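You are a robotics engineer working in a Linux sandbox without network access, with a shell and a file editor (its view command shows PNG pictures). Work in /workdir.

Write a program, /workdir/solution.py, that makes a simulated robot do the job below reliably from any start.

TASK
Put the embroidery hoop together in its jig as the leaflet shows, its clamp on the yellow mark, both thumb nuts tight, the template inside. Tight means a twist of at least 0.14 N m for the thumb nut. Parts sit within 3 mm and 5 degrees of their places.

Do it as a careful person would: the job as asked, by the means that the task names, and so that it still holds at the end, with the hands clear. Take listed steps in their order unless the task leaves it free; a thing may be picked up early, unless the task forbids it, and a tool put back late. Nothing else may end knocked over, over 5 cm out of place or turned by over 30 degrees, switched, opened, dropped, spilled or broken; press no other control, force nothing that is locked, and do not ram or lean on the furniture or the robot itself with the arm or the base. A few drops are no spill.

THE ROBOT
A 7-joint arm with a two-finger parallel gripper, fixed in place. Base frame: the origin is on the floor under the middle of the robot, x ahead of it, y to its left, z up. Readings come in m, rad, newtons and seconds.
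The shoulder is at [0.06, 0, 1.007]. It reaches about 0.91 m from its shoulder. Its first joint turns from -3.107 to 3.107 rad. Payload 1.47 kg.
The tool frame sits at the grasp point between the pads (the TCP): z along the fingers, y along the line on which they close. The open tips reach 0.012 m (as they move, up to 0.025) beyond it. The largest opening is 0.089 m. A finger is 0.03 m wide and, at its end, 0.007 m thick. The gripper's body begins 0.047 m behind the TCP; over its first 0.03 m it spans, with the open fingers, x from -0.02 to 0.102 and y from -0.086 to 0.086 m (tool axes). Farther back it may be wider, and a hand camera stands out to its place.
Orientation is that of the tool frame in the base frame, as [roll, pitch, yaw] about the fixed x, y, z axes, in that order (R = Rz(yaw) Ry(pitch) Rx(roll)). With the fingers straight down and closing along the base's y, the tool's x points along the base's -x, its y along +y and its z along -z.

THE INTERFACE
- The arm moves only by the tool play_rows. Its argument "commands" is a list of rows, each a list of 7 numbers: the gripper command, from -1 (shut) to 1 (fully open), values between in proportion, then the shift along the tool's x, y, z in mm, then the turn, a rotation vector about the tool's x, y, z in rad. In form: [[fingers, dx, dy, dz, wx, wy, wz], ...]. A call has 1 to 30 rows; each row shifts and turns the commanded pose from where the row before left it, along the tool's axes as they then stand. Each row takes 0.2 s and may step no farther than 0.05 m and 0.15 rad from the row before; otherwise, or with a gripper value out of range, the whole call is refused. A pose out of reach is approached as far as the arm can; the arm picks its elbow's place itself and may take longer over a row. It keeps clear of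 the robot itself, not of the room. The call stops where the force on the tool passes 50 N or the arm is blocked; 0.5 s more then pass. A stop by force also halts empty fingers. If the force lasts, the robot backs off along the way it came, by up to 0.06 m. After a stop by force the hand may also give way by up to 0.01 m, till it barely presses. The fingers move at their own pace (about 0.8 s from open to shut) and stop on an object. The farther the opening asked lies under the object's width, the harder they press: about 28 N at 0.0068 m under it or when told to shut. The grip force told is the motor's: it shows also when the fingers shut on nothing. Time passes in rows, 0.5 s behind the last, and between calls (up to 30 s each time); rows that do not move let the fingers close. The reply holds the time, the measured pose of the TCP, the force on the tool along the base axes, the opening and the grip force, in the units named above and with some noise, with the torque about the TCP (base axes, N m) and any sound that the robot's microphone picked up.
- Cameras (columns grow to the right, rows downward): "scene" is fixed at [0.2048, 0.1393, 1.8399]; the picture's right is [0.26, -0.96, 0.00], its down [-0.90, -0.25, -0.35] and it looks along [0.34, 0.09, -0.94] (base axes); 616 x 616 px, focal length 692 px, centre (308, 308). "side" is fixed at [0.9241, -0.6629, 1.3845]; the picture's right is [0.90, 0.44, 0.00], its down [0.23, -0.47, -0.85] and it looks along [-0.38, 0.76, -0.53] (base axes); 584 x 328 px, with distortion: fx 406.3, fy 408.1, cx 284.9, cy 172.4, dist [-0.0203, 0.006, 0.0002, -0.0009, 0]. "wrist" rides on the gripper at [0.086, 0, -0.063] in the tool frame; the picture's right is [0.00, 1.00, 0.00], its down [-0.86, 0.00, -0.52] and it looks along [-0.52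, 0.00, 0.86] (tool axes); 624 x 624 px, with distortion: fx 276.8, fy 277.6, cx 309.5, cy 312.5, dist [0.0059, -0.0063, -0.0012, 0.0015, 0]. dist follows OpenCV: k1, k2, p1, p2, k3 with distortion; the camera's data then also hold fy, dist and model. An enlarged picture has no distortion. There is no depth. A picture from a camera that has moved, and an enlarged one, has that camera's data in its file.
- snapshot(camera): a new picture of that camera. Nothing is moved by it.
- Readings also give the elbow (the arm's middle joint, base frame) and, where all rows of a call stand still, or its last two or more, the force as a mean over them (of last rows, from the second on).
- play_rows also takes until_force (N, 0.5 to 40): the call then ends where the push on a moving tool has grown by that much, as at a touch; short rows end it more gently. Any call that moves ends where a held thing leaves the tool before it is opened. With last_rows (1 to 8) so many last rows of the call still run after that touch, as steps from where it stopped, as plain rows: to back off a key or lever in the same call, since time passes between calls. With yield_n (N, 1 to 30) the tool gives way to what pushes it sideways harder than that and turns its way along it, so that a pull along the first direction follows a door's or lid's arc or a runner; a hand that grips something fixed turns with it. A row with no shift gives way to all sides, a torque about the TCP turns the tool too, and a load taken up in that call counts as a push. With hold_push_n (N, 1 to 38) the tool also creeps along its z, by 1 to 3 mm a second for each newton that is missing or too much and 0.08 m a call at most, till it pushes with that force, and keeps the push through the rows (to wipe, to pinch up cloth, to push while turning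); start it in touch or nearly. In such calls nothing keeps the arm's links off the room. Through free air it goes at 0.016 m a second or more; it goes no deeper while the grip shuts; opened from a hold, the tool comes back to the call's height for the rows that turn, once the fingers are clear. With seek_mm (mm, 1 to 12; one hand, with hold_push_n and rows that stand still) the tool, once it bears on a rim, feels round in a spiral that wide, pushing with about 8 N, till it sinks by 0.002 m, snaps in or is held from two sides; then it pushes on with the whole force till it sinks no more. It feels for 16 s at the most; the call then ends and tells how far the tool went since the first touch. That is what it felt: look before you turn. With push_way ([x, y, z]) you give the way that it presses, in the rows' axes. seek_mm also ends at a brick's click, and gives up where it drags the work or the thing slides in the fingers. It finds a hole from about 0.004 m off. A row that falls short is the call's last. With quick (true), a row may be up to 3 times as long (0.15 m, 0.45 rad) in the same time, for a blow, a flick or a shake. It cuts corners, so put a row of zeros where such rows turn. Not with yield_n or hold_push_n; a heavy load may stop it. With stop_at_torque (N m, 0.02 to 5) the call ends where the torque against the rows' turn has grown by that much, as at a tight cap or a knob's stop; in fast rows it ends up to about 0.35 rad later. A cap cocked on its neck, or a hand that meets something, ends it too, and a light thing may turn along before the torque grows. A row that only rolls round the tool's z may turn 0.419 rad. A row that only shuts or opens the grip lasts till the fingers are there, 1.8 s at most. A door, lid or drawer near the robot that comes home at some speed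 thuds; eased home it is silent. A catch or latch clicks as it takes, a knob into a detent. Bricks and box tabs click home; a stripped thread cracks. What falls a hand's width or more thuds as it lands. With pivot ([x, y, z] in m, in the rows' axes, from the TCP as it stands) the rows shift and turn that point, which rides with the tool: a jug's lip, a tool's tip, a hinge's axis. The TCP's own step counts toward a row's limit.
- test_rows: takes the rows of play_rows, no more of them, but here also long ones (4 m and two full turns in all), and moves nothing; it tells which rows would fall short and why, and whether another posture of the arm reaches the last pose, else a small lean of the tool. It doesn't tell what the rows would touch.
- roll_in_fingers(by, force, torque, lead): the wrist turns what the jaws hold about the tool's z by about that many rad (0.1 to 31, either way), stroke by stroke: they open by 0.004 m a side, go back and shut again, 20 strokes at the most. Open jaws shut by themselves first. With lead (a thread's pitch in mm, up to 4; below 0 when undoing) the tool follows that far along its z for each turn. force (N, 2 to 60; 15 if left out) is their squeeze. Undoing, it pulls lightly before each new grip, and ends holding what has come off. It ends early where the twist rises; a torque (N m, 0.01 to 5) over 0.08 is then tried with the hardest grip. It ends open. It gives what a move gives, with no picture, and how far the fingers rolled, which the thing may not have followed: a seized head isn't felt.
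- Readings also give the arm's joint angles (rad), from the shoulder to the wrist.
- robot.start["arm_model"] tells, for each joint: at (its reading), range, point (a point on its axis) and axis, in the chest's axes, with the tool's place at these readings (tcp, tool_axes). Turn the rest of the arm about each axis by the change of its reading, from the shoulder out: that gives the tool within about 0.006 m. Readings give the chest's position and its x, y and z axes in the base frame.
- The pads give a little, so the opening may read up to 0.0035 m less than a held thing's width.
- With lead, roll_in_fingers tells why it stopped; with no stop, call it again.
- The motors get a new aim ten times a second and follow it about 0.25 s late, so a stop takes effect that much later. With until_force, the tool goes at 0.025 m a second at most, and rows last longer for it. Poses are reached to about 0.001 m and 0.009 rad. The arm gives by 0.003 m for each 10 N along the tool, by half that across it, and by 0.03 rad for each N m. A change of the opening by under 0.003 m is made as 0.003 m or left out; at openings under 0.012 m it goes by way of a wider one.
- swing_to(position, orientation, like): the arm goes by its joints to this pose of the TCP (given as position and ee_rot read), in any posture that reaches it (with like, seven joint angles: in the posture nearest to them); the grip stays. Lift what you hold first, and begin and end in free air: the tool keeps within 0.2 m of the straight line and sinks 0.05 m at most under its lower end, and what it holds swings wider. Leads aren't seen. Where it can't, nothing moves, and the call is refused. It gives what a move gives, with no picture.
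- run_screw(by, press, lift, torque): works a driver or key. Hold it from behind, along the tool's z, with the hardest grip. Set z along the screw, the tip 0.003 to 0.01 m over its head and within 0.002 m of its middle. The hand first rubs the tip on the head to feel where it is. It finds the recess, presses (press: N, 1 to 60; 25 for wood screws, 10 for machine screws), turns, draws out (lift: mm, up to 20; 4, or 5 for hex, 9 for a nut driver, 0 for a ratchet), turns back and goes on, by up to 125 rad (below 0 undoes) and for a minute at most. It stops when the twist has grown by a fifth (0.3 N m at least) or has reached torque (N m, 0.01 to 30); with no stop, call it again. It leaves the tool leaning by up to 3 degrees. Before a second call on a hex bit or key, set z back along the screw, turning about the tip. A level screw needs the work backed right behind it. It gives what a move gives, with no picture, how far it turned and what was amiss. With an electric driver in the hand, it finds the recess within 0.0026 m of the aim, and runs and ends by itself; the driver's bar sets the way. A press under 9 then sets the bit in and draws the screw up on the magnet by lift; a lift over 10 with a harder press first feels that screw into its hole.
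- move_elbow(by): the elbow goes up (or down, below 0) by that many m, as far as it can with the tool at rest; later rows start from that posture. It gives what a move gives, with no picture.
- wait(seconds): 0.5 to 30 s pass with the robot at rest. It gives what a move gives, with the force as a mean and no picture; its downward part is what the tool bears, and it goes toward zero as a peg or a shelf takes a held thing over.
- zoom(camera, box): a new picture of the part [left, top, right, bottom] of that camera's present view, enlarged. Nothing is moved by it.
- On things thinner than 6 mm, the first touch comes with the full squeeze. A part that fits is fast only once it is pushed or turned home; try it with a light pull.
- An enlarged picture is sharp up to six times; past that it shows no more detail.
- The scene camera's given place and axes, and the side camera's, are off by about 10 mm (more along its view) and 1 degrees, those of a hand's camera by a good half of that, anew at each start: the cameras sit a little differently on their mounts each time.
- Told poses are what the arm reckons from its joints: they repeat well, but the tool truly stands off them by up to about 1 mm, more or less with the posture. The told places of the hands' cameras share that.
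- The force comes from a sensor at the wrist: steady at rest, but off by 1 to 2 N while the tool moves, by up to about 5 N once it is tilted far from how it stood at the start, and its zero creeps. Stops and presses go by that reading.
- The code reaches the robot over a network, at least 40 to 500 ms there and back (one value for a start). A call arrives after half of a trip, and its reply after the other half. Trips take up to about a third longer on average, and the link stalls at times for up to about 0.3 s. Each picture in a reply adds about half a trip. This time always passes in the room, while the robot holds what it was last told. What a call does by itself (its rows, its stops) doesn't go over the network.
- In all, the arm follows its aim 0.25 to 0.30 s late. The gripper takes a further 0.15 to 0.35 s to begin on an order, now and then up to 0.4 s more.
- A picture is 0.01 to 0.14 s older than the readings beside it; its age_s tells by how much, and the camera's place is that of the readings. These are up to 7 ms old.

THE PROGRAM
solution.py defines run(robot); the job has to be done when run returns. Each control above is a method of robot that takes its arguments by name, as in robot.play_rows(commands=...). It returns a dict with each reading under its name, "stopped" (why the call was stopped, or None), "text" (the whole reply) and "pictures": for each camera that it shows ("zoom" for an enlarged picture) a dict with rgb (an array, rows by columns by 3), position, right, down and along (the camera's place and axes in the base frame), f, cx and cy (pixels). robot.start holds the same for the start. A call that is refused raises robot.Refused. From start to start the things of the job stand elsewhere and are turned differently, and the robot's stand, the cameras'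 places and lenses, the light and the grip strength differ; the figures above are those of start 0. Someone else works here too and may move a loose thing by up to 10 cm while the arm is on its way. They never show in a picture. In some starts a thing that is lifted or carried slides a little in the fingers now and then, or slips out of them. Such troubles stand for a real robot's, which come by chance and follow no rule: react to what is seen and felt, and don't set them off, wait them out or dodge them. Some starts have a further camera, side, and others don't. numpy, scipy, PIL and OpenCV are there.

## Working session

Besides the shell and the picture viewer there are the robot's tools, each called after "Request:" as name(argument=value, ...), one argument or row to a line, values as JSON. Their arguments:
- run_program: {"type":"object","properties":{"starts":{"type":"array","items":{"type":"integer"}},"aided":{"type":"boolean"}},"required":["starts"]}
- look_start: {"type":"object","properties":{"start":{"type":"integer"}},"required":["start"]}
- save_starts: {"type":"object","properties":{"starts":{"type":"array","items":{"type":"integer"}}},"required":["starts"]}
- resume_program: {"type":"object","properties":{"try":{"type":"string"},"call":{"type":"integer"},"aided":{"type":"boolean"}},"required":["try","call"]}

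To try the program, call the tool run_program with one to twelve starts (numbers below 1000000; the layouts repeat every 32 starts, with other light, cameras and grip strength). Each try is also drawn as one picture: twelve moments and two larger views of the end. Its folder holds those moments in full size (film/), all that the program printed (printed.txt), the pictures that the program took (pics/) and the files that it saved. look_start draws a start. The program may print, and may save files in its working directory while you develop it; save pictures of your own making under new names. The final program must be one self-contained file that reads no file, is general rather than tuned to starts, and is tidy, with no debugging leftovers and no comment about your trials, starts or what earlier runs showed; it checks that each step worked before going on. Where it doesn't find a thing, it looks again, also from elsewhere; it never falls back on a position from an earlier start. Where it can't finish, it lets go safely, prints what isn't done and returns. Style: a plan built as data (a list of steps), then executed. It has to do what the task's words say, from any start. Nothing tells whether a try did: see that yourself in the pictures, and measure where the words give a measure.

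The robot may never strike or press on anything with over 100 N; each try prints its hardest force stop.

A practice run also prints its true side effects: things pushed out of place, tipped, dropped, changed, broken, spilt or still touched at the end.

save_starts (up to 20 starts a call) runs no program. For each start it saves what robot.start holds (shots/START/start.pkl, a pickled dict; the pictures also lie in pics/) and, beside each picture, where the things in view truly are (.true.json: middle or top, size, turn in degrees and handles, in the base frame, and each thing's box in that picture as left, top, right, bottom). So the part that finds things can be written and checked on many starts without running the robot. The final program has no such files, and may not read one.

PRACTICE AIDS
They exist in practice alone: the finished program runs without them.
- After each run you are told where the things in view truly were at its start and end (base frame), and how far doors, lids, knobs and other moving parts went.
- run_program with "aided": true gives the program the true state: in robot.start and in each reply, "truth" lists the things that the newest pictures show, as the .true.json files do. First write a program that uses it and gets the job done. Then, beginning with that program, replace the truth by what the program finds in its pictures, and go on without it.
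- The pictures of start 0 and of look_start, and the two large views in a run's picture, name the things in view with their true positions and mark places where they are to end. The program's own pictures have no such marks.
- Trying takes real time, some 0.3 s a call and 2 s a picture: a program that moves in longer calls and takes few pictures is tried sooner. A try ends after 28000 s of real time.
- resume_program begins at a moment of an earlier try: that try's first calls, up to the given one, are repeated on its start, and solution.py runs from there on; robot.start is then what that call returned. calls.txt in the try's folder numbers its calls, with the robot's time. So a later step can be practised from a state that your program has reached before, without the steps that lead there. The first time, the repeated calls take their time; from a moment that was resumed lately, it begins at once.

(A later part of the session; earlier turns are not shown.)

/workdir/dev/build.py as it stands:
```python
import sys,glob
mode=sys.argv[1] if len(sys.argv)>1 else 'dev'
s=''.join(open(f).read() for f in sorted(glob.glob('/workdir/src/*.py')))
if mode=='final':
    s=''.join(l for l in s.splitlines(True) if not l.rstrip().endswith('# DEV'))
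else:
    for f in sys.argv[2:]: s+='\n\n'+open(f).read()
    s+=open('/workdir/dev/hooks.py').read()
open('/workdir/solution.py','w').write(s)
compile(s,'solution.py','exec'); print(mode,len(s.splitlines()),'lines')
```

```bash
cd /workdir; for s in 74 75 76 77 78 79; do echo "=== $s"; grep -E "^==|^!!|lowered|^base|weighed|true up|rolled|squared" runs/026_start$s/log.txt | grep -E "^==|^!!|lowered|weighed|true up|squared" | cut -c1-150; done
```

```text
=== 74
== the outer ring in the jig, its clamp on the yellow mark 33.7
lowered [0.1 0.2 -0.4 | -0.0 -0.3 -0.2] True [0.0, -0.2, 0.5] [-0.01, 0.05, -0.01]
== the inner ring in the outer ring 120.8
lowered [-0.0 -0.3 6.6 | -0.0 -0.2 0.2] False [0.2, 0.2, -0.8] [-0.04, 0.06, 0.02]
== the right arm on its ear 171.1
lowered [-0.2 0.7 0.2 | 0.2 -0.1 -0.2] False [0.1, 0.2, 1.0] [0.0, 0.01, 0.01]
== the left arm on its ear 217.7
lowered [0.5 -0.2 0.3 | -0.1 -0.1 -0.1] False [-0.2, -0.1, 1.9] [0.01, 0.05, 0.01]
== the right thumb nut, tight 293.4
lowered [-0.2 0.7 4.9 | -0.1 0.2 -0.3] True [-0.3, -0.4, 0.5] [0.09, -0.04, 0.01]
== the left thumb nut, tight 551.4
lowered [-0.5 0.5 4.8 | 0.2 0.1 -0.1] True [0.1, 0.3, 0.2] [0.0, -0.04, -0.01]
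== the template inside the hoop 789.3
lowered [0.9 0.7 0.7 | -0.2 0.0 -0.0] False [-0.2, 0.2, 2.9] [0.08, 0.03, 0.02]
true up 1.4 0.8 [0.4 -0.5 -0.0 | 0.0 0.0 -0.3] [-0.1 0.0 0.0 | 0.0 0.0 -0.1]
!! calls 420 cpu 71
=== 75
== the outer ring in the jig, its clamp on the yellow mark 34.1
lowered [0.2 1.1 0.6 | 0.1 0.0 -0.1] True [-0.2, -0.1, 0.8] [-0.04, -0.06, -0.01]
== the inner ring in the outer ring 120.2
lowered [0.3 -0.2 5.7 | -0.2 -0.1 0.1] False [-0.1, -0.1, -0.7] [0.04, 0.02, 0.01]
== the right arm on its ear 166.8
lowered [-0.1 0.5 0.4 | -0.1 0.0 -0.2] False [-0.1, -0.3, 1.3] [0.0, -0.03, 0.02]
== the left arm on its ear 222.3
lowered [-0.1 -0.5 0.2 | 0.2 0.0 -0.2] False [0.2, -0.1, 1.0] [0.03, -0.07, -0.01]
== the right thumb nut, tight 293.8
lowered [-0.5 0.1 5.1 | -0.1 0.0 0.0] True [-0.1, 0.0, 0.6] [-0.02, 0.05, 0.01]
== the left thumb nut, tight 539.7
lowered [-0.5 0.1 5.2 | 0.1 0.0 -0.3] True [0.1, -0.3, 0.3] [0.0, 0.05, 0.03]
== the template inside the hoop 788.0
lowered [0.2 0.2 0.6 | -0.0 -0.2 -0.2] False [0.3, -0.3, 2.6] [0.15, 0.04, 0.0]
true up 1.3 0.8 [0.2 0.3 0.0 | 0.0 0.0 0.6] [-0.8 -0.2 0.0 | 0.0 0.0 -0.0]
!! calls 430 cpu 73
=== 76
== the outer ring in the jig, its clamp on the yellow mark 34.8
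!! Trouble: the part slipped in the fingers
== the outer ring in the jig, its clamp on the yellow mark 121.0
== the inner ring in the outer ring 126.3
!! Trouble: the part slipped in the fingers
== the inner ring in the outer ring 196.3
lowered [0.1 -0.3 6.1 | -0.3 -0.1 -0.2] False [0.2, 0.5, 0.1] [-0.06, 0.08, 0.0]
== the right arm on its ear 246.4
lowered [0.8 0.0 0.2 | -0.1 0.0 0.1] False [0.4, 0.0, 1.9] [-0.03, 0.02, 0.01]
== the left arm on its ear 299.2
lowered [0.2 -0.1 3.4 | -0.0 -0.1 -0.1] True [0.2, 0.1, 0.0] [0.01, 0.02, 0.0]
lowered [-1.0 -0.7 -0.0 | -0.0 -0.1 -0.1] False [-0.2, 0.6, 4.3] [0.04, 0.1, 0.0]
== the right thumb nut, tight 372.3
!! Trouble: the part slipped in the fingers
== the right thumb nut, tight 441.8
lowered [0.2 0.6 5.4 | -0.2 0.1 0.3] True [0.3, 0.0, 1.0] [0.01, 0.07, -0.02]
== the left thumb nut, tight 690.9
lowered [-0.2 -0.2 5.1 | 0.0 0.0 -0.1] True [0.7, 0.0, 1.2] [0.01, 0.06, 0.0]
== the template inside the hoop 935.4
lowered [-0.4 0.2 0.6 | 0.1 0.0 -0.3] False [-1.0, 0.1, 4.6] [0.02, 0.06, -0.02]
true up 2.2 0.8 [0.2 0.6 0.0 | 0.0 0.0 0.7] [-0.8 -0.2 0.0 | 0.0 0.0 -0.6]
true up 0.9 1.0 [-0.1 0.1 -0.0 | 0.0 0.0 0.3] [-0.8 0.0 0.0 | 0.0 0.0 -0.6]
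!! calls 555 cpu 119
=== 77
== the outer ring in the jig, its clamp on the yellow mark 35.3
lowered [0.1 0.3 0.1 | -0.0 0.1 0.1] False [0.2, -0.5, 1.4] [0.09, -0.08, 0.01]
== the inner ring in the outer ring 129.0
lowered [0.4 0.2 6.9 | -0.1 0.0 -0.2] False [0.3, -0.4, -1.5] [0.0, 0.01, 0.03]
== the right arm on its ear 178.4
lowered [0.0 -0.3 -0.3 | -0.0 -0.0 0.2] True [-0.2, -0.1, 0.6] [-0.01, 0.01, 0.02]
== the left arm on its ear 226.4
lowered [-0.4 -0.1 -0.3 | -0.1 0.1 -0.1] False [-0.3, -0.7, 1.9] [0.15, -0.02, 0.0]
== the right thumb nut, tight 293.7
lowered [0.2 0.3 4.9 | -0.1 0.1 -0.1] True [-0.2, -0.1, 0.1] [0.05, -0.05, 0.01]
== the left thumb nut, tight 556.6
lowered [-0.0 0.6 4.8 | -0.2 -0.2 0.1] True [-0.2, -0.7, 0.5] [0.21, -0.1, 0.01]
== the template inside the hoop 812.1
lowered [0.6 0.1 0.6 | 0.1 -0.1 0.2] False [-0.6, -0.2, 2.5] [-0.1, -0.1, 0.01]
true up 1.4 1.1 [-0.4 -0.5 0.0 | 0.0 0.0 0.0] [0.5 0.1 0.0 | 0.0 0.0 -0.1]
!! calls 423 cpu 73
=== 78
== the outer ring in the jig, its clamp on the yellow mark 34.1
lowered [-0.4 0.6 -0.0 | 0.2 0.1 0.2] True [-0.1, -0.1, 0.6] [0.06, -0.01, -0.02]
== the inner ring in the outer ring 115.0
lowered [0.7 -0.1 6.2 | -0.0 -0.2 -0.1] False [-0.3, -0.5, -0.3] [0.06, -0.09, -0.01]
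== the right arm on its ear 174.9
lowered [-0.7 0.1 0.1 | 0.1 -0.2 0.3] False [-0.8, 0.0, 2.8] [-0.06, -0.08, 0.0]
== the left arm on its ear 218.8
lowered [0.3 -0.3 0.2 | -0.2 -0.1 -0.1] False [-0.1, 0.4, 2.4] [0.06, -0.04, -0.01]
== the right thumb nut, tight 280.6
!! Trouble: the part slipped in the fingers
== the right thumb nut, tight 340.3
lowered [0.3 -0.3 5.0 | -0.2 0.2 -0.1] True [-0.4, 0.1, 1.4] [-0.07, -0.05, 0.0]
== the left thumb nut, tight 598.9
!! Trouble: the part slipped in the fingers
== the left thumb nut, tight 667.3
!! Trouble: the part slipped in the fingers
== the left thumb nut, tight 730.6
== the left thumb nut, tight 805.5
lowered [-0.1 -0.0 4.9 | 0.1 0.1 0.1] True [-0.8, 0.0, 1.0] [-0.03, -0.12, -0.01]
== the template inside the hoop 1039.1
lowered [-0.2 -0.2 0.6 | 0.1 -0.2 0.4] True [-1.8, -0.9, 1.7] [0.07, -0.3, -0.01]
true up 1.0 0.6 [0.1 0.2 0.0 | 0.0 0.0 0.5] [-0.7 -0.3 0.0 | 0.0 0.0 -0.3]
!! calls 612 cpu 131
=== 79
== the outer ring in the jig, its clamp on the yellow mark 39.3
lowered [0.7 0.4 0.2 | 0.2 0.1 -0.2] True [-0.5, -0.1, 0.6] [-0.01, -0.09, 0.01]
== the inner ring in the outer ring 142.6
!! Trouble: the part slipped in the fingers
== the inner ring in the outer ring 212.2
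lowered [-0.4 -0.6 5.7 | -0.0 -0.5 0.3] False [-0.3, -0.2, -0.6] [-0.01, -0.03, 0.01]
== the right arm on its ear 277.2
lowered [0.1 -0.4 0.2 | 0.2 -0.1 0.3] False [0.1, -0.3, 1.1] [0.1, -0.01, 0.0]
== the left arm on its ear 336.3
lowered [0.0 -0.6 7.9 | -0.0 0.1 -0.1] True [-0.1, -0.5, 1.5] [-0.03, -0.04, 0.0]
lowered [0.9 -1.1 3.0 | -0.1 0.3 -0.1] False [-3.5, -0.7, 7.4] [-0.16, -0.1, -0.02]
weighed -3.7
lowered [0.2 -0.6 8.2 | -0.1 0.1 0.1] True [-0.4, 0.0, 2.4] [-0.04, -0.05, 0.01]
lowered [0.4 0.3 0.4 | -0.1 -0.1 0.1] False [-2.3, -0.9, 6.2] [0.03, 0.11, 0.04]
== the right thumb nut, tight 467.9
lowered [0.6 -0.7 5.0 | -0.0 -0.1 0.0] True [-0.3, 0.3, 0.3] [-0.06, -0.07, 0.02]
== the left thumb nut, tight 751.5
lowered [0.0 0.3 4.8 | 0.1 -0.0 0.0] True [-0.5, 0.3, 0.5] [-0.02, -0.09, 0.0]
== the template inside the hoop 1038.2
!! Trouble: the template isn't where it was seen
== the template inside the hoop 1115.2
lowered [-0.3 0.6 0.7 | -0.0 0.1 -0.1] True [-0.1, -0.1, 0.9] [0.06, 0.0, 0.02]
true up 1.8 1.2 [0.4 -0.1 0.0 | 0.0 0.0 0.4] [0.7 -0.3 0.0 | 0.0 0.0 -0.4]
!! calls 539 cpu 111
```

```bash
cd /workdir && for s in 79 76 74; do echo "=== $s"; awk '/== the right arm/{f=1} /== the right thumb/{f=0} f' runs/026_start$s/log.txt | cut -c1-170; done
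```

```text
=== 79
== the right arm on its ear 277.2
choose hoop arm 2.68 [41.0 0.0 16.7 | 180.0 0.0 0.0] rolls 0.69 0.98
measure hoop arm 0.99 [201.5 -139.0 -1.2 | 0.0 -0.0 -0.0] [0.99, 0.94] #155 err 1 tilt 0/0 ov21
measure hoop arm 0.99 [201.4 -138.8 -1.1 | -0.0 -0.0 -0.0] [0.99, 0.92] #160 err 1 tilt 0/0 ov22
shut hoop arm 0.032 28.1 [-0.4, -0.2, 0.6] [0.5 -0.1 -0.9 | -0.1 0.1 -0.3]
grip hoop arm [0.96] change [0.0 0.1 -0.1 | 0.1 -0.0 0.1] w 0.032 ov23
base 0.99 [-0.5 -0.6 0.0 | -0.0 -0.0 -0.2] ov24
grip hoop arm [0.97] change [0.1 -0.1 0.1 | 0.1 -0.0 0.1] w 0.032 ov25
above [-0.3 -0.0 15.3 | 0.2 -0.1 0.3]
lowered [0.1 -0.4 0.2 | 0.2 -0.1 0.3] False [0.1, -0.3, 1.1] [0.1, -0.01, 0.0]
base 0.5 [-0.6 -0.3 -0.0 | -0.0 -0.0 -0.2] ov26
check hoop arm 0.98 [0.3 -0.5 0.1 | -0.0 0.0 0.3] middle off [-0.3 -1. ] ov27
== the left arm on its ear 336.3
choose hoop arm 0.57 [41.0 0.0 16.7 | 0.0 180.0 0.0] rolls 0.63 1.31
measure hoop arm 0.99 [201.8 -200.7 -1.2 | 0.0 -0.0 -0.0] [0.99, 0.95] #191 err 1 tilt 0/0 ov28
choose hoop arm 1.81 [41.0 0.0 16.7 | 180.0 0.0 0.0] rolls 0.62 -1.83
measure hoop arm 0.98 [201.8 -200.7 -1.2 | 0.0 -0.0 -0.0] [0.98, 0.96] #196 err 1 tilt 0/0 ov29
measure hoop arm 0.99 [201.5 -200.8 -1.1 | 0.0 -0.0 -0.1] [0.99, 0.91] #201 err 1 tilt 0/0 ov30
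shut hoop arm 0.0316 27.8 [-0.1, -0.1, 0.5] [-0.3 0.2 0.5 | -0.1 -0.0 0.1]
grip hoop arm [0.93] change [-0.1 -0.0 -0.5 | 0.1 0.1 -0.2] w 0.0316 ov31
base 0.97 [-0.2 -0.7 0.0 | 0.0 0.0 -0.2] ov32
grip hoop arm [0.99] change [0.3 0.0 0.2 | 0.1 -0.1 -0.0] w 0.0316 ov33
above [0.0 -0.1 14.8 | -0.0 0.0 -0.1]
lowered [0.0 -0.6 7.9 | -0.0 0.1 -0.1] True [-0.1, -0.5, 1.5] [-0.03, -0.04, 0.0]
lowered [0.9 -1.1 3.0 | -0.1 0.3 -0.1] False [-3.5, -0.7, 7.4] [-0.16, -0.1, -0.02]
weighed -3.7
base 0.96 [-0.4 0.0 0.0 | -0.0 0.0 0.5] ov34
grip hoop arm [0.99] change [0.0 0.0 0.0 | -0.0 -0.0 -0.0] w 0.0316 ov35
above [0.4 -0.2 15.1 | -0.1 0.1 0.1]
lowered [0.2 -0.6 8.2 | -0.1 0.1 0.1] True [-0.4, 0.0, 2.4] [-0.04, -0.05, 0.01]
lowered [0.4 0.3 0.4 | -0.1 -0.1 0.1] False [-2.3, -0.9, 6.2] [0.03, 0.11, 0.04]
base 0.39 [-0.0 0.1 -0.0 | -0.0 0.0 0.7] ov36
check hoop arm 0.96 [0.4 0.5 0.0 | 0.0 -0.0 -0.1] middle off [0.3 1.7] ov37
jig again 0.72 [0.3 0.1 -0.0 | 0.0 0.0 -0.0] ov38
base 0.87 [-0.1 0.0 -0.0 | 0.0 -0.0 0.5] ov39
check hoop arm 0.88 [0.6 0.5 0.1 | 0.0 0.0 0.2] middle off [0.7 1.4] ov40
base 0.73 [-0.1 0.0 -0.0 | 0.0 -0.0 0.6] ov41
check hoop arm 0.9 [-0.6 0.6 0.1 | -0.0 -0.0 -0.1] middle off [-0.7  1.6] ov42
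base 0.75 [0.5 0.2 0.0 | -0.0 0.0 -0.2] ov43
check inner ring 0.93 [-0.6 -0.2 -0.1 | 0.0 -0.0 0.5] middle off [-0.1  0. ] ov44
jig again 0.88 [0.1 0.1 -0.1 | 0.0 -0.0 -0.0] ov45
check outer ring 0.84 [0.5 0.2 0.1 | -0.0 0.0 -0.2] middle off [0.4 0.2] ov46
=== 76
== the right arm on its ear 246.4
choose hoop arm 2.01 [41.0 0.0 16.7 | 180.0 0.0 0.0] rolls 0.72 1.07
measure hoop arm 0.99 [201.9 -139.0 -1.3 | -0.0 -0.0 -0.0] [0.99, 0.95] #159 err 0 tilt 0/0 ov22
measure hoop arm 0.99 [201.9 -139.2 -1.2 | -0.0 0.0 0.0] [0.99, 0.91] #164 err 0 tilt 0/0 ov23
shut hoop arm 0.0315 24.6 [0.0, 0.1, 0.9] [0.3 0.3 -0.9 | -0.3 0.0 0.0]
grip hoop arm [0.98] change [-0.1 -0.4 -0.0 | -0.1 0.1 0.0] w 0.0315 ov24
base 0.99 [0.7 0.2 0.1 | -0.0 -0.0 -0.2] ov25
grip hoop arm [0.98] change [-0.0 -0.0 -0.0 | -0.0 0.0 0.0] w 0.0315 ov26
above [0.5 0.2 15.4 | -0.1 0.0 0.1]
lowered [0.8 0.0 0.2 | -0.1 0.0 0.1] False [0.4, 0.0, 1.9] [-0.03, 0.02, 0.01]
base 0.49 [1.4 0.2 0.0 | -0.0 -0.0 -0.0] ov27
check hoop arm 0.98 [0.3 -0.2 -0.1 | -0.0 0.0 -0.0] middle off [ 1.7 -0. ] ov28
== the left arm on its ear 299.2
choose hoop arm 3.2 [41.0 0.0 16.7 | 180.0 0.0 0.0] rolls 0.63 -1.66
measure hoop arm 0.99 [201.9 -201.0 -1.3 | -0.0 -0.0 -0.0] [0.99, 0.94] #200 err 0 tilt 0/0 ov29
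measure hoop arm 1.0 [201.7 -201.0 -1.3 | 0.0 0.0 -0.0] [1.0, 0.92] #205 err 0 tilt 0/0 ov30
shut hoop arm 0.0315 24.6 [0.1, 0.5, 0.9] [0.3 0.2 -0.1 | 0.2 0.1 -0.0]
grip hoop arm [0.95] change [-0.2 -0.1 -0.2 | 0.0 0.1 0.1] w 0.0315 ov31
base 0.97 [1.2 0.2 0.0 | 0.0 0.0 -0.1] ov32
grip hoop arm [0.42, 1.0] change [0.4 -0.0 -2.5 | 0.1 -0.5 0.0] w 0.032 ov33
above [0.3 0.2 15.3 | -0.0 -0.1 -0.1]
lowered [0.2 -0.1 3.4 | -0.0 -0.1 -0.1] True [0.2, 0.1, 0.0] [0.01, 0.02, 0.0]
lowered [-1.0 -0.7 -0.0 | -0.0 -0.1 -0.1] False [-0.2, 0.6, 4.3] [0.04, 0.1, 0.0]
base 0.46 [1.9 0.2 0.0 | 0.0 -0.0 -0.8] ov34
check hoop arm 0.96 [0.2 0.4 -0.0 | 0.0 0.0 0.7] middle off [-1.7 -0.9] ov35
jig again 0.84 [0.0 0.0 -0.0 | 0.0 -0.0 -0.0] ov36
base 0.78 [1.6 0.1 0.0 | -0.0 -0.0 -0.2] ov37
check hoop arm 0.92 [0.5 -0.4 0.0 | 0.0 -0.0 0.1] middle off [-1.1 -0.8] ov38
base 0.81 [1.6 0.1 0.0 | -0.0 -0.0 -0.2] ov39
check hoop arm 0.93 [-0.4 -0.6 0.1 | 0.0 -0.1 -0.2] middle off [ 1.3 -1. ] ov40
base 0.84 [0.6 -0.0 0.0 | -0.0 -0.0 -1.7] ov41
check inner ring 0.96 [1.1 0.2 0.2 | 0.0 -0.0 -0.2] middle off [1.6 0.2] ov42
jig again 0.91 [-0.0 -0.1 0.0 | -0.0 -0.0 -0.0] ov43
check outer ring 0.9 [0.6 0.0 0.2 | -0.0 -0.0 -1.7] middle off [0.4 0. ] ov44
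=== 74
== the right arm on its ear 171.1
choose hoop arm 2.45 [41.0 0.0 16.7 | 0.0 180.0 0.0] rolls -2.24 -1.97
measure hoop arm 0.93 [202.0 -139.1 -1.2 | -0.0 -0.0 -0.0] [0.93, 0.93] #120 err 1 tilt 0/0 ov15
measure hoop arm 0.95 [201.7 -138.8 -1.1 | -0.0 -0.0 -0.0] [0.95, 0.9] #125 err 1 tilt 0/0 ov16
shut hoop arm 0.0317 27.8 [0.3, -0.1, 0.4] [-0.3 0.1 -1.1 | -0.1 -0.3 -0.1]
grip hoop arm [0.81, 0.94] change [0.2 0.1 1.0 | -0.2 -0.1 -0.1] w 0.0317 ov17
base 0.89 [-0.7 -0.3 0.0 | -0.0 -0.0 -0.4] ov18
grip hoop arm [0.9, 0.9, 0.9] change [-0.0 0.0 -0.0 | -0.2 0.0 0.0] w 0.0317 ov19
above [0.2 0.3 15.3 | 0.2 -0.1 -0.2]
lowered [-0.2 0.7 0.2 | 0.2 -0.1 -0.2] False [0.1, 0.2, 1.0] [0.0, 0.01, 0.01]
base 0.93 [-1.0 -0.0 0.0 | -0.0 -0.0 -0.3] ov20
check hoop arm 0.83 [0.4 0.1 0.0 | -0.0 0.0 -0.2] middle off [-0.6 -0.5] ov21
== the left arm on its ear 217.7
choose hoop arm 0.66 [41.0 0.0 16.7 | 0.0 180.0 0.0] rolls 0.87 1.5
measure hoop arm 0.99 [202.1 -201.0 -1.3 | 0.0 -0.0 -0.0] [0.99, 0.96] #159 err 0 tilt 0/0 ov22
choose hoop arm 1.63 [41.0 0.0 16.7 | 0.0 180.0 0.0] rolls -2.3 1.5
measure hoop arm 0.94 [202.1 -201.0 -1.3 | -0.0 -0.0 -0.0] [0.94, 0.92] #164 err 1 tilt 0/0 ov23
measure hoop arm 0.96 [202.2 -200.7 -0.9 | -0.0 -0.1 -0.0] [0.96, 0.92] #169 err 1 tilt 0/0 ov24
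shut hoop arm 0.0317 28.0 [-0.1, 0.0, 0.1] [-0.1 0.1 -0.5 | -0.2 -0.0 -0.0]
grip hoop arm [0.95] change [-0.1 0.2 -0.1 | -0.3 -0.1 -0.1] w 0.0317 ov25
base 0.91 [-0.8 -0.4 0.0 | 0.0 0.0 -0.3] ov26
grip hoop arm [0.93] change [0.1 0.0 -0.2 | -0.2 -0.2 -0.0] w 0.0317 ov27
above [0.0 -0.4 15.2 | -0.0 0.1 -0.1]
lowered [0.5 -0.2 0.3 | -0.1 -0.1 -0.1] False [-0.2, -0.1, 1.9] [0.01, 0.05, 0.01]
base 0.38 [-0.8 -0.2 -0.0 | 0.0 0.0 -0.3] ov28
check hoop arm 0.91 [0.4 -0.4 0.0 | -0.0 -0.0 0.2] middle off [ 1.2 -0.7] ov29
jig again 0.76 [-0.1 0.2 -0.1 | 0.0 0.0 0.0] ov30
base 0.79 [-1.2 -0.1 -0.1 | 0.0 0.0 -0.3] ov31
check hoop arm 0.9 [0.2 -0.4 0.0 | 0.0 0.0 0.2] middle off [ 1.4 -0.7] ov32
base 0.9 [-1.2 -0.2 -0.0 | 0.0 0.0 -0.2] ov33
check hoop arm 0.93 [0.1 0.1 -0.0 | 0.0 0.0 -0.2] middle off [-1.1 -0.7] ov34
base 0.84 [-0.4 -0.3 0.0 | -0.0 0.0 0.1] ov35
check inner ring 0.93 [-0.8 0.0 -0.1 | 0.0 0.0 -0.3] middle off [-1.2 -0.3] ov36
jig again 0.9 [-0.3 0.0 -0.1 | 0.0 0.0 -0.0] ov37
check outer ring 0.89 [-0.5 -0.3 0.0 | -0.0 0.0 0.1] middle off [-0.4 -0.3] ov38
```

```bash
cd /workdir && cat src/c_parts.py; cat dev/track.py
```

```text
# ---------------------------------------------------------------- the hand (tool frame)

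FULL_OPENING = 0.0888
FINGER_HALF = 15.5 * MM


def tip_reach(opening):
    """How far the finger tips stand beyond the TCP."""
    return float(np.interp(opening, [0, 0.008, 0.022, 0.045, 0.067, 0.089],
                           [0.0240, 0.0244, 0.0250, 0.0231, 0.0192, 0.0120]))


def hand_solids(opening):
    """What the hand hides from its camera."""
    tip, half = tip_reach(opening) / MM, opening / 2 / MM
    steps = ((16, 7.5, -0.6), (17, 11.5, 20), (20, 18, 40), (20, 24, 49), (20, 32, 55), (20, 55, 60))
    return [Box((-40, 24), (-55, 55), (-110, -44), drawn=False)] + [
        Box((-x, x), (s * (half - 0.6), s * (half + out)), (-90, tip - back), drawn=False)
        for s in (1, -1) for x, out, back in steps]


def pad_outlines(opening):
    """The lower and the far edge of both pads of the wide open hand."""
    half = opening / 2 / MM
    return [Trace(line, pitch=0.7, face=(0, -s, 0)) for s in (1, -1)
            for line in ([(-11.5, s * half, 10.5), (11.5, s * half, 10.5)],
                         [(-14.3, s * half, 7.5), (-14.3, s * half, -20)])]


def finger_points(opening):
    tip, half = tip_reach(opening), opening / 2
    rows = [(0, 0), (0, 0.0035), (0, 0.007), (0.009, 0), (0.009, 0.0105), (0.017, 0.0135), (0.035, 0.02)]
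    return np.array([(x, s * (half + out), tip - back) for x in np.linspace(-FINGER_HALF, FINGER_HALF, 7)
                     for s in (1, -1) for back, out in rows])


BODY_POINTS = np.array([(x, y, z) for z in (-0.047, -0.08) for x in (-0.04, 0.0, 0.04) for y in (-0.086, 0, 0.086)]
                       + [(x, y, z) for z in (-0.047, -0.08) for x in (0.075, 0.105) for y in (-0.03, 0.03)]
                       + [(0.08 * np.cos(a), 0.08 * np.sin(a), z) for z in (-0.14, -0.2, -0.26)
                          for a in np.arange(8) * np.pi / 4])


def hand_points(opening):
    return np.r_[finger_points(opening), BODY_POINTS]


# ---------------------------------------------------------------- the parts (sizes in mm)
# The jig's frame lies in the middle of its top, x along it and the yellow mark at -y.
# A part's frame lies in its underside.

BOARD_Z = -16 * MM
TABLE_Z = -22 * MM
REST_Z = -1.2 * MM
EAR_TOP = 17.3
ARM_THICKNESS = 2.9
STUD_X = 74.0
STUD_TOP = 29.4
NUT_HEIGHT = 16.0
TURNED_OVER = pose((0, 0, ARM_THICKNESS * MM), (np.pi, 0, 0))
CORNERS = list(itertools.product((1, -1), (1, -1)))
ROUND_EAR = np.array([(28 * s, 24 * t, 0) for s, t in CORNERS]) * MM

JIG_BASE = [Box((-160, 160), (-95, 95), (-16, 0), drawn=False),
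            Box((-34, 34), (-99, -95), (-13.5, 0), drawn=False),
            rectangle((-34, 34), (-93.1, -66), 0.1, pitch=3)]
JIG_PINS = ([Box((s * 122.2, s * 137.8), (-11.8, 11.8), (0, EAR_TOP)) for s in (1, -1)]
            + [peg(s * 52.6, t * 52.6, 0, 9.35, 5, 2.35, 1.93, count=12) for s, t in CORNERS]
            + [peg(s * 92, t * 21.9, 0, 17.35, 5, 2.35, 1.93, count=12) for s, t in CORNERS])
MARK = [Box((-37, 37), (-101, -63), (-16, 0.1), drawn=False)]
BOARD = [Box((-360, 360), (-268, 332), (-22, -16), drawn=False),
         Box((-900, 900), (-310, 500), (-60, -22), drawn=False)]
ARM_REST = ([Box((175, 295), (-225, -115), (-16, -12), drawn=False)]
            + [Box((x, x + 8), (-220, -120), (-12, -1.2), drawn=False) for x in (200.6, 260.6)])
LEAFLET = [Box((-215, 215), (130 + 0.35 * h, 330), (h - 16, h + 14), drawn=False) for h in range(0, 270, 30)]
BESIDE_BOARD = [Box((-900, -412), (-310, -80), (-22, 75), drawn=False),
                Box((-900, -423), (-80, 500), (-22, 56), drawn=False),
                Box((540, 900), (-310, 500), (-22, 250), drawn=False)]


def pinch(x, y, tip_z, closing, width, lean=0.0):
    """The tool's pose that takes a part at (x, y), closing along the given heading and
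    leaning about that line, with the lowest corner of the tips at tip_z (all in mm)."""
    along = np.array([np.cos(closing), np.sin(closing), 0.0])
    axes = pose(turn=np.c_[np.cross(along, -UP), along, -UP]) @ pose(turn=(0, lean, 0))
    middle = np.array([x, y, tip_z]) * MM + UP * (FINGER_HALF - 0.001) * abs(np.sin(lean))
    return shift(*middle) @ axes @ shift(z=-tip_reach(width * MM))


class Grasp:
    """lying: the part's pose, if it doesn't lie upright. direct: whether the part can be put in from this grasp."""

    def __init__(self, x, y, tip_z, closing, width, lean=0.0, cost=0.0, play=11.0, lying=np.eye(4), direct=True):
        self.pose = inv(lying) @ pinch(x, y, tip_z, closing, width, lean)
        self.width = width * MM
        self.opening = (width + play) * MM
        self.cost, self.direct = cost + 4 * abs(lean), direct


def wall_grasps(radius, width, tip_z, angles, lean=0.0, cost=lambda a, s: 0.0):
    """Grasps across a ring's wall; a leaning finger is slid along so that it bears about the chosen point."""
    slide = np.sin(lean) * 12.0
    return [Grasp(radius * np.cos(a) - s * slide * np.sin(a), radius * np.sin(a) + s * slide * np.cos(a),
                  tip_z, a + (s < 0) * np.pi, width, lean, cost(a, s), play=13.0)
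            for a in np.radians(angles) for s in (1, -1)]


def clamp_out_of_sight(angle, side):
    """Whether the hand's camera loses the outer ring's clamp with that grasp of its wall."""
    return side * np.cos(angle) > 0.3 or np.sin(angle) > 0.55


def round_grasps(tip_z, width, lean=0.0, aside=0.0, closings=range(0, 360, 15), **how):
    """Grasps across a round part, with the fingers' middle so far aside of it."""
    return [Grasp(-aside * np.sin(a), aside * np.cos(a), tip_z, a, width, lean, **{"play": 14.0, **how})
            for a in np.radians(closings)]


def nut_grasps():
    """An upright nut is taken squarely if there is room; a fallen one so that it can be turned toward upright."""
    on_side = pose((0, NUT_HEIGHT / 2 * MM, 11 * MM), (np.pi / 2, 0, 0))
    on_top = pose((0, 0, NUT_HEIGHT * MM), (np.pi, 0, 0))
    grasps = round_grasps(2.0, 22) + round_grasps(2.0, 22, cost=3, play=7.0) + round_grasps(6.0, 22, cost=5, play=7.0)
    for lean, aside in ((0.3, 0), (0, 6), (0, -6), (0.3, -5), (0.6, -6), (0, 10), (0, -10)):
        grasps += round_grasps(2.0, 22, lean, aside, cost=6 + abs(aside) / 3, play=8.0, direct=False)
    for aside in (0, 6, -6):
        for closing, lean, cost in ((180, -0.35, 1), (180, -0.15, 4), (0, 0.7, 2), (0, 0.35, 10), (180, 0.2, 10)):
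            grasps += round_grasps(2.5, 22, lean, aside, [closing], cost=cost + abs(aside) / 2,
                                   play=9.0, lying=on_side, direct=False)
        for tip_z, lean in itertools.product((3.0, 8.0, 12.5), (0, 0.3)):
            grasps += round_grasps(tip_z, NUT_HEIGHT, lean, 1.5 * aside, [90, 270], cost=11 + (tip_z + abs(aside)) / 4,
                                   play=8.0, lying=on_side, direct=False)
    for lean in (0.55, 0.35):
        grasps += round_grasps(1.5, 22, -lean, 8 * lean, cost=8 - 12 * lean, play=10.0, lying=on_top, direct=False)
    return grasps


def arm_grasps():
    """An arm is taken across its plate or by its flange. One that lies upside down is taken so that
    it can be tipped over its end, or else so that it can first be laid down the other way round."""
    grasps = [Grasp(x, 0, tip_z, s * np.pi / 2, 32, lean, cost + (s < 0), play=10.0)
              for x, tip_z, cost in ((41, -7.5, 0), (66, 1.0, 3), (44, -3, 4), (56, -3, 4), (20, -3, 6), (4, -3, 8))
              for s in (1, -1) for lean in (0, 0.1, -0.1, 0.2, -0.2, 0.3, -0.3)]
    grasps += [Grasp(75.5, y, tip_z, closing, 3, lean, cost=6.0 + abs(y) / 5 + tip_z - 4.5, play=14.0)
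               for y in (0, 10, -10) for tip_z in (4.5, 8) for closing in (0, np.pi)
               for lean in (0, 0.15, -0.15, 0.3, -0.3)]
    on_top = pose((0, 0, 1.6 * MM), (0, -0.145, 0)) @ TURNED_OVER
    grasps += [Grasp(x, 0, tip_z, s * np.pi / 2, 32, lean, cost + tip_z / 2, play=10.0, lying=on_top, direct=False)
               for s, lean, cost in ((-1, -0.45, 0), (1, 0.15, 12)) for x, tip_z in ((60, 1.5), (62, 5), (70, 9))]
    return grasps


class Part:
    """period: the turn after which it looks the same (0 if round); face: the height of its
    broad top (mm); colour: the name of its colour; extent: its x and y range and height (mm);
    postures: the turns about the vertical and about its x after which it may be mistaken for itself."""

    def __init__(self, name, solids, period, face, colour, extent, grasps=(), postures=((0, 0),)):
        self.name, self.solids, self.period, self.postures = name, solids, period, postures
        self.face, self.colour, self.grasps = face * MM, colour, grasps
        x, y, height = extent
        self.corners = np.array(list(itertools.product(x, y, (0, height)))) * MM
        self.middle = self.corners.mean(0)
        self.radius = max(np.abs(x).max(), np.abs(y).max()) * MM
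        self.points = np.concatenate([s.edges(UP)[0] for s in solids if s.drawn])[::3]

    def resting(self, axes, middle, floor):
        """The pose with the axes of the given one that rests on a level, its middle over a point."""
        T = pose(turn=axes[:3, :3]) @ shift(*-self.middle)
        return shift(*middle[:2], floor - apply(T, self.corners)[:, 2].min()) @ T

    def unspun(self, T, like):
        """A round part's pose with its x level if it lies on its side, else near that of another pose."""
        if self.period:
            return T
        x, y, _ = (np.cross(UP, T[:3, 2]) if abs(T[2, 2]) < 0.6 else like[:3, 0]) @ T[:3, :3]
        return T @ spin(np.arctan2(y, x))


JIG = Part("jig", JIG_BASE + JIG_PINS, period=2 * np.pi, face=0, colour=None, extent=((-160, 160), (-95, 95), 17))

OUTER = Part(
    "outer ring",
    [Lathe(0, 0, [(60.7, 0.4), (68.55, 0.4), (68.55, 10.8), (60.7, 10.8)], count=90)]
    + [solid for s in (1, -1) for solid in (
        Box((s * 2.2, s * 13.8), (-82.6, -67.5), (0.4, 10.8), pitch=1.5),
        Placed(Lathe(0, 0, [(0, 13.8), (4, 13.8), (4, 24), (0, 24)], count=12),
               pose((0, -76.8 * MM, 5.5 * MM), (0, s * np.pi / 2, 0))))],
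    period=2 * np.pi, face=10.8, colour="pale", extent=((-69, 69), (-83, 69), 11),
    grasps=wall_grasps(70.6, 23.5, 1.5, [-90])
    + [grasp for lean in (0, 0.3, 0.6) for tip_z in (1.5, 4.5)
       for grasp in wall_grasps(63.6, 9.5, tip_z, range(-40, 221, 20 if lean else 10), lean,
                                lambda a, s: 0.7 * tip_z + 2 * clamp_out_of_sight(a, s))])
CLAMP_GRASPS = [Grasp(0, -84, 2.0, closing, 48, lean) for closing in (0, np.pi) for lean in (0, 0.2, -0.2)]
CLAMP_COLOURS = [("pale", 1.0, (4, 8, 12), (-72, -76, -80), 10.8), ("pale", -1.0, (16, 18), (-72, -76, -80), 9.0),
                 ("pale", -0.3, (0,), (-72, -76, -80), 10.8), ("brass", 0.7, (16, 19, 22), (-75, -77, -79), 9.0)]

INNER = Part(
    "inner ring",
    [Lathe(0, 0, [(52.9, 0), (58.85, 0), (60, 1.4), (60, EAR_TOP), (52.9, EAR_TOP)], count=90)]
    + [solid for s in (1, -1) for solid in (
        Box((s * 57, s * 99.8), (-15.8, 15.8), (11.6, EAR_TOP), pitch=2),
        peg(s * STUD_X, 0, EAR_TOP, STUD_TOP, 2.4, 2.1, 0.9, count=12),
        peg(s * 92, 0, EAR_TOP, 22.9, 2.5, 3.3, 1.0, count=12))],
    period=np.pi, face=EAR_TOP, colour="green", extent=((-100, 100), (-60, 60), STUD_TOP),
    grasps=[grasp for lean in (0, 0.15, 0.3, 0.45, 0.6, 0.75, 0.9, 1.05, -0.15, -0.3)
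            for grasp in wall_grasps(55.5, 8.5, 6.0, range(-140, -39, 10), lean, lambda a, s: np.cos(a) ** 2 / 2)]
    + wall_grasps(55.5, 8.5, 12.7, range(-130, -49, 20), cost=lambda a, s: 6))

ARM = Part(
    "hoop arm",
    [Box((-11, 77), (-16, 16), (0, ARM_THICKNESS), drawn=False),
     Box((74.2, 77), (-16, 16), (0, 15.6), drawn=False),
     Trace([(x, y, ARM_THICKNESS) for x, y in ((74, 16.05), (-11, 16.05), (-11, -16.05), (74, -16.05))], pitch=1.5),
     Trace([(-11, 16, 0.25), (-11, -16, 0.25)], pitch=1.5, face=(-1, 0, 0)),
     rectangle((74.2, 77), (-16, 16), 15.6),
     rectangle((-11, 77), (-16.05, 16.05), 0, pitch=1.5, face=-UP)]
    + [circle(x, 0, z, 3.0, 24, face=face) for x in (0, 18) for z, face in ((ARM_THICKNESS, UP), (0, -UP))],
    period=2 * np.pi, face=ARM_THICKNESS, colour="pale", extent=((-11, 77), (-16, 16), 16),
    postures=((0, 0), (np.pi, 0)), grasps=arm_grasps())

NUT = Part(
    "thumb nut",
    [Lathe(0, 0, [(0, 0), (10, 0), (11, 1), (11, NUT_HEIGHT - 3.2), (9, NUT_HEIGHT), (0, NUT_HEIGHT)], count=48),
     circle(0, 0, 0, 3.5, face=-UP)],
    period=0, face=NUT_HEIGHT - 3, colour="brass", extent=((-11, 11), (-11, 11), NUT_HEIGHT),
    postures=[(0, 0), (0, np.pi)] + [(a, np.pi / 2) for a in np.arange(12) * np.pi / 6], grasps=nut_grasps())

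TEMPLATE = Part(
    "template",
    [Lathe(0, 0, [(0, 0), (52, 0), (52, 2.4), (0, 2.4)], drawn=False), circle(0, 0, 2.4, 52, 96),
     peg(0, 0, 2.4, 28.2, 8, 1.0, 1.0)],
    period=0, face=2.4, colour="pale", extent=((-52, 52), (-52, 52), 28.2),
    grasps=[grasp for lean in (0, 0.3, 0.6) for tip_z in (7.0, 15.0)
            for grasp in round_grasps(tip_z, 16, lean, cost=3 * bool(lean) + (tip_z - 7) / 2)])
import sys,pickle,numpy as np
run=sys.argv[1]; names=sys.argv[2].split(','); a,b=(int(v) for v in sys.argv[3:5]) if len(sys.argv)>3 else (0,9999)
L=pickle.load(open(f'/workdir/runs/{run}/log.pkl','rb'))
last=None; print(run)
for i,(n,k,r) in enumerate(L):
    t=r.get('truth')
    if not t or not a<=i<=b: continue
    s=[(x['name'][:8],x['yaw'],x['centre']) for x in t if x['name'] in names]
    if len(s)>=len(names) and s!=last: print(' ',i,n[:4],r.get('time'),*s); last=s
```

```bash
cd /workdir && python dev/build.py final && sed -n 1,275p solution.py
```

```text
final 2002 lines
"""Puts the embroidery hoop together in its jig.

The jig and the parts are described as simple solids, and their edges are fitted to the pictures of the
hand's camera, whose mount is first measured on the jig. plan() lists the leaflet's steps. For each, the part
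is found, taken, measured again in the fingers, lowered by feel and then checked in its seat. A part that
slips, falls or is moved is looked for and taken again. At the end the whole hoop is checked once more.
"""
import contextlib
import itertools

import cv2
import numpy as np
from scipy import ndimage
from scipy.optimize import least_squares
from scipy.spatial.transform import Rotation

MM = 0.001
UP = np.array([0.0, 0.0, 1.0])


# ---------------------------------------------------------------- poses (4 x 4)

def pose(position=(0, 0, 0), turn=(0, 0, 0)):
    """A pose from a position and a rotation vector or matrix."""
    T = np.eye(4)
    turn = np.asarray(turn, float)
    T[:3, :3] = turn if turn.ndim == 2 else Rotation.from_rotvec(turn).as_matrix()
    T[:3, 3] = position
    return T


def shift(x=0.0, y=0.0, z=0.0):
    return pose((x, y, z))


def spin(angle):
    return pose(turn=(0, 0, angle))


def inv(T):
    return pose(-T[:3, :3].T @ T[:3, 3], T[:3, :3].T)


def apply(T, points):
    return np.asarray(points, float) @ T[:3, :3].T + T[:3, 3]


def rotvec(T):
    return Rotation.from_matrix(T[:3, :3]).as_rotvec()


def heading(T):
    return float(np.arctan2(T[1, 0], T[0, 0]))


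def tilt(T):
    return float(np.arccos(np.clip(T[2, 2], -1, 1)))


def level(T):
    return shift(*T[:3, 3]) @ spin(heading(T))


def slide_between(A, B):
    """The level motion that brings one pose over another."""
    return shift(*B[:2, 3], A[2, 3]) @ spin(heading(B)) @ inv(level(A))


def wrap(angle):
    return (angle + np.pi) % (2 * np.pi) - np.pi


def norm(v):
    return float(np.linalg.norm(v))


def unit(v):
    return v / np.maximum(np.linalg.norm(v, axis=-1, keepdims=True), 1e-12)


def apart(A, B):
    """Distance and angle between two poses."""
    return norm(A[:3, 3] - B[:3, 3]), norm(rotvec(inv(A) @ B))


# ---------------------------------------------------------------- solids
# A solid gives its edges as seen from an eye (points, tangents, whether they lie
# on its outline, whether they face the eye) and tells which lines of sight it cuts.

SKIN = 0.2 * MM


def slab(origin, way, low, high):
    way = np.where(np.abs(way) < 1e-12, 1e-12, way)
    a, b = (low - origin) / way, (high - origin) / way
    return np.minimum(a, b), np.maximum(a, b)


class Box:
    def __init__(self, x, y, z, pitch=3.0, drawn=True):
        self.low, self.high = np.sort(np.array([x, y, z], float) * MM, axis=1).T
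        self.drawn = drawn
        points, tangents, first, second = [], [], [], []
        axes = np.eye(3)
        for k in range(3):
            i, j = (k + 1) % 3, (k + 2) % 3
            length = self.high[k] - self.low[k]
            n = int(round(length / (pitch * MM))) if drawn else 0
            for si, sj, step in itertools.product((-1, 1), (-1, 1), range(n)):
                p = np.empty(3)
                p[k] = self.low[k] + length * (step + 0.5) / n
                p[i] = self.high[i] if si > 0 else self.low[i]
                p[j] = self.high[j] if sj > 0 else self.low[j]
                points.append(p)
                tangents.append(axes[k])
                first.append(si * axes[i])
                second.append(sj * axes[j])
        self.rims = [np.reshape(v, (-1, 3)) for v in (points, tangents, first, second)]

    def edges(self, eye):
        return facing(*self.rims, eye)

    def cuts(self, points, eye):
        near, far = slab(points, eye - points, self.low + SKIN, self.high - SKIN)
        return np.maximum(near.max(1), 0) < np.minimum(far.min(1), 1)

    def gap(self, points):
        out = np.maximum(self.low - points, points - self.high)
        return np.linalg.norm(np.maximum(out, 0), axis=1) + np.minimum(out.max(1), 0)


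class Lathe:
    """A turned solid about a vertical axis; its profile of (radius, height) runs
    outward along the bottom, up the outside and back in along the top."""

    def __init__(self, x, y, profile, count=24, drawn=True):
        self.axis = np.array([x, y, 0.0]) * MM
        self.profile = np.array(profile, float) * MM
        self.drawn = drawn
        along = unit(np.roll(self.profile, -1, axis=0) - self.profile)
        self.normals = np.c_[along[:, 1], -along[:, 0]]
        self.bore = self.profile[:, 0].min()
        angles = (np.arange(count) + 0.5) * 2 * np.pi / count
        out = np.c_[np.cos(angles), np.sin(angles), np.zeros(count)]
        rims = [(self.axis + r * out + z * UP, np.cross(UP, out),
                 self.normals[k - 1, 0] * out + self.normals[k - 1, 1] * UP,
                 self.normals[k, 0] * out + self.normals[k, 1] * UP)
                for k, (r, z) in enumerate(self.profile) if r > 0]
        self.rims = [np.concatenate(v) for v in zip(*rims)]
        self.walls = [(self.profile[k], self.profile[k + 1], self.normals[k])
                      for k in range(len(self.profile) - 1) if self.normals[k, 0] > 0.1]

    def edges(self, eye):
        found = [facing(*self.rims, eye)]
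        to = eye - self.axis
        for (r0, z0), (r1, z1), (nr, nz) in self.walls:
            c = (r0 - nz * (to[2] - z0) / nr) / max(np.hypot(to[0], to[1]), 1e-9)
            n = int((z1 - z0) / (2.1 * MM))
            for side in (-1, 1) if n else ():
                a = np.arctan2(to[1], to[0]) + side * np.arccos(np.clip(c, -1, 1))
                out = np.array([np.cos(a), np.sin(a), 0.0])
                line = (r1 - r0) * out + (z1 - z0) * UP
                points = self.axis + r0 * out + z0 * UP + np.outer((np.arange(n) + 0.5) / n, line)
                found.append((points, np.tile(unit(line), (n, 1)), np.ones(n, bool), np.full(n, abs(c) < 1)))
        return [np.concatenate(v) for v in zip(*found)]

    def cuts(self, points, eye):
        o, d = points - self.axis, eye - points
        hit = np.zeros(len(points), bool)
        for (r0, z0), (r1, z1), _ in self.walls:
            near, far = slab(o[:, 2], d[:, 2], z0 + SKIN / 2, z1 - SKIN / 2)
            near, far = np.maximum(near, 0), np.minimum(far, 1)
            closest = -(o[:, :2] * d[:, :2]).sum(1) / np.maximum((d[:, :2] ** 2).sum(1), 1e-12)
            inside = beyond_bore = False
            for t in (near, far, np.clip(closest, near, far)):
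                p = o + t[:, None] * d
                r = np.hypot(p[:, 0], p[:, 1])
                inside = inside | (r < r0 + (r1 - r0) * (p[:, 2] - z0) / (z1 - z0) - SKIN)
                beyond_bore = beyond_bore | (r > self.bore + SKIN) | (self.bore == 0)
            hit |= (near < far) & inside & beyond_bore
        return hit

    def gap(self, points):
        o = points - self.axis
        r = np.hypot(o[:, 0], o[:, 1])
        radial = r - self.profile[:, 0].max()
        if self.bore > 0:
            radial = np.maximum(radial, self.bore - r)
        out = np.c_[radial, np.maximum(self.profile[:, 1].min() - o[:, 2], o[:, 2] - self.profile[:, 1].max())]
        return np.linalg.norm(np.maximum(out, 0), axis=1) + np.minimum(out.max(1), 0)


class Trace:
    """A line through the given points (mm) that shows as an edge, on a face with the given normal."""
    drawn = True

    def __init__(self, corners, pitch=2.0, face=UP):
        corners = np.array(corners, float) * MM
        pieces = []
        for a, b in zip(corners[:-1], corners[1:]):
            n = max(1, int(round(norm(b - a) / (pitch * MM))))
            pieces.append((a + np.outer((np.arange(n) + 0.5) / n, b - a), np.tile(unit(b - a), (n, 1))))
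        self.points, self.tangents = (np.concatenate(v) for v in zip(*pieces))
        self.face = np.array(face, float)

    def edges(self, eye):
        return self.points, self.tangents, np.ones(len(self.points), bool), (eye - self.points) @ self.face > 0

    def cuts(self, points, eye):
        return np.zeros(len(points), bool)

    def gap(self, points):
        return np.full(len(points), np.inf)


class Placed:
    """A solid in another pose."""

    def __init__(self, solid, T):
        self.solid, self.pose, self.back, self.drawn = solid, T, inv(T), solid.drawn

    def edges(self, eye):
        points, tangents, outline, front = self.solid.edges(apply(self.back, eye))
        return apply(self.pose, points), tangents @ self.pose[:3, :3].T, outline, front

    def cuts(self, points, eye):
        return self.solid.cuts(apply(self.back, points), apply(self.back, eye))

    def gap(self, points):
        return self.solid.gap(apply(self.back, points))


def facing(points, tangents, first, second, eye):
    to = eye - points
    a, b = (first * to).sum(1) > 0, (second * to).sum(1) > 0
    sharp = (first * second).sum(1) < 0.8
    return points, tangents, a ^ b, (a ^ b) | (a & sharp)


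def peg(x, y, z0, z1, radius, chamfer, inset, **how):
    return Lathe(x, y, [(0, z0), (radius, z0), (radius, z1 - chamfer), (radius - inset, z1), (0, z1)], **how)


def circle(x, y, z, radius, count=16, **how):
    angles = np.linspace(0, 2 * np.pi, count + 1)
    reach = radius / np.cos(np.pi / count)
    return Trace(np.c_[x + reach * np.cos(angles), y + reach * np.sin(angles), np.full(count + 1, z)], pitch=99, **how)


def rectangle(x, y, z, **how):
    return Trace([(x[i], y[j], z) for i, j in ((0, 0), (1, 0), (1, 1), (0, 1), (0, 0))], **how)


def gaps(points, bodies):
    """How far each point lies from the nearest of the bodies."""
    least = np.full(len(points), np.inf)
    for solids, T in bodies:
        local = apply(inv(T), points)
        for solid in solids:
            least = np.minimum(least, solid.gap(local))
    return least


def hidden(points, eye, bodies):
    """Which of the points (base frame) the bodies, pairs of solids and a pose, hide from the eye."""
    hit = np.zeros(len(points), bool)
    for solids, T in bodies:
        back = inv(T)
        local, local_eye = apply(back, points), apply(back, eye)
        for solid in solids:
            hit |= solid.cuts(local, local_eye)
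    return hit


# ---------------------------------------------------------------- the hand (tool frame)
```

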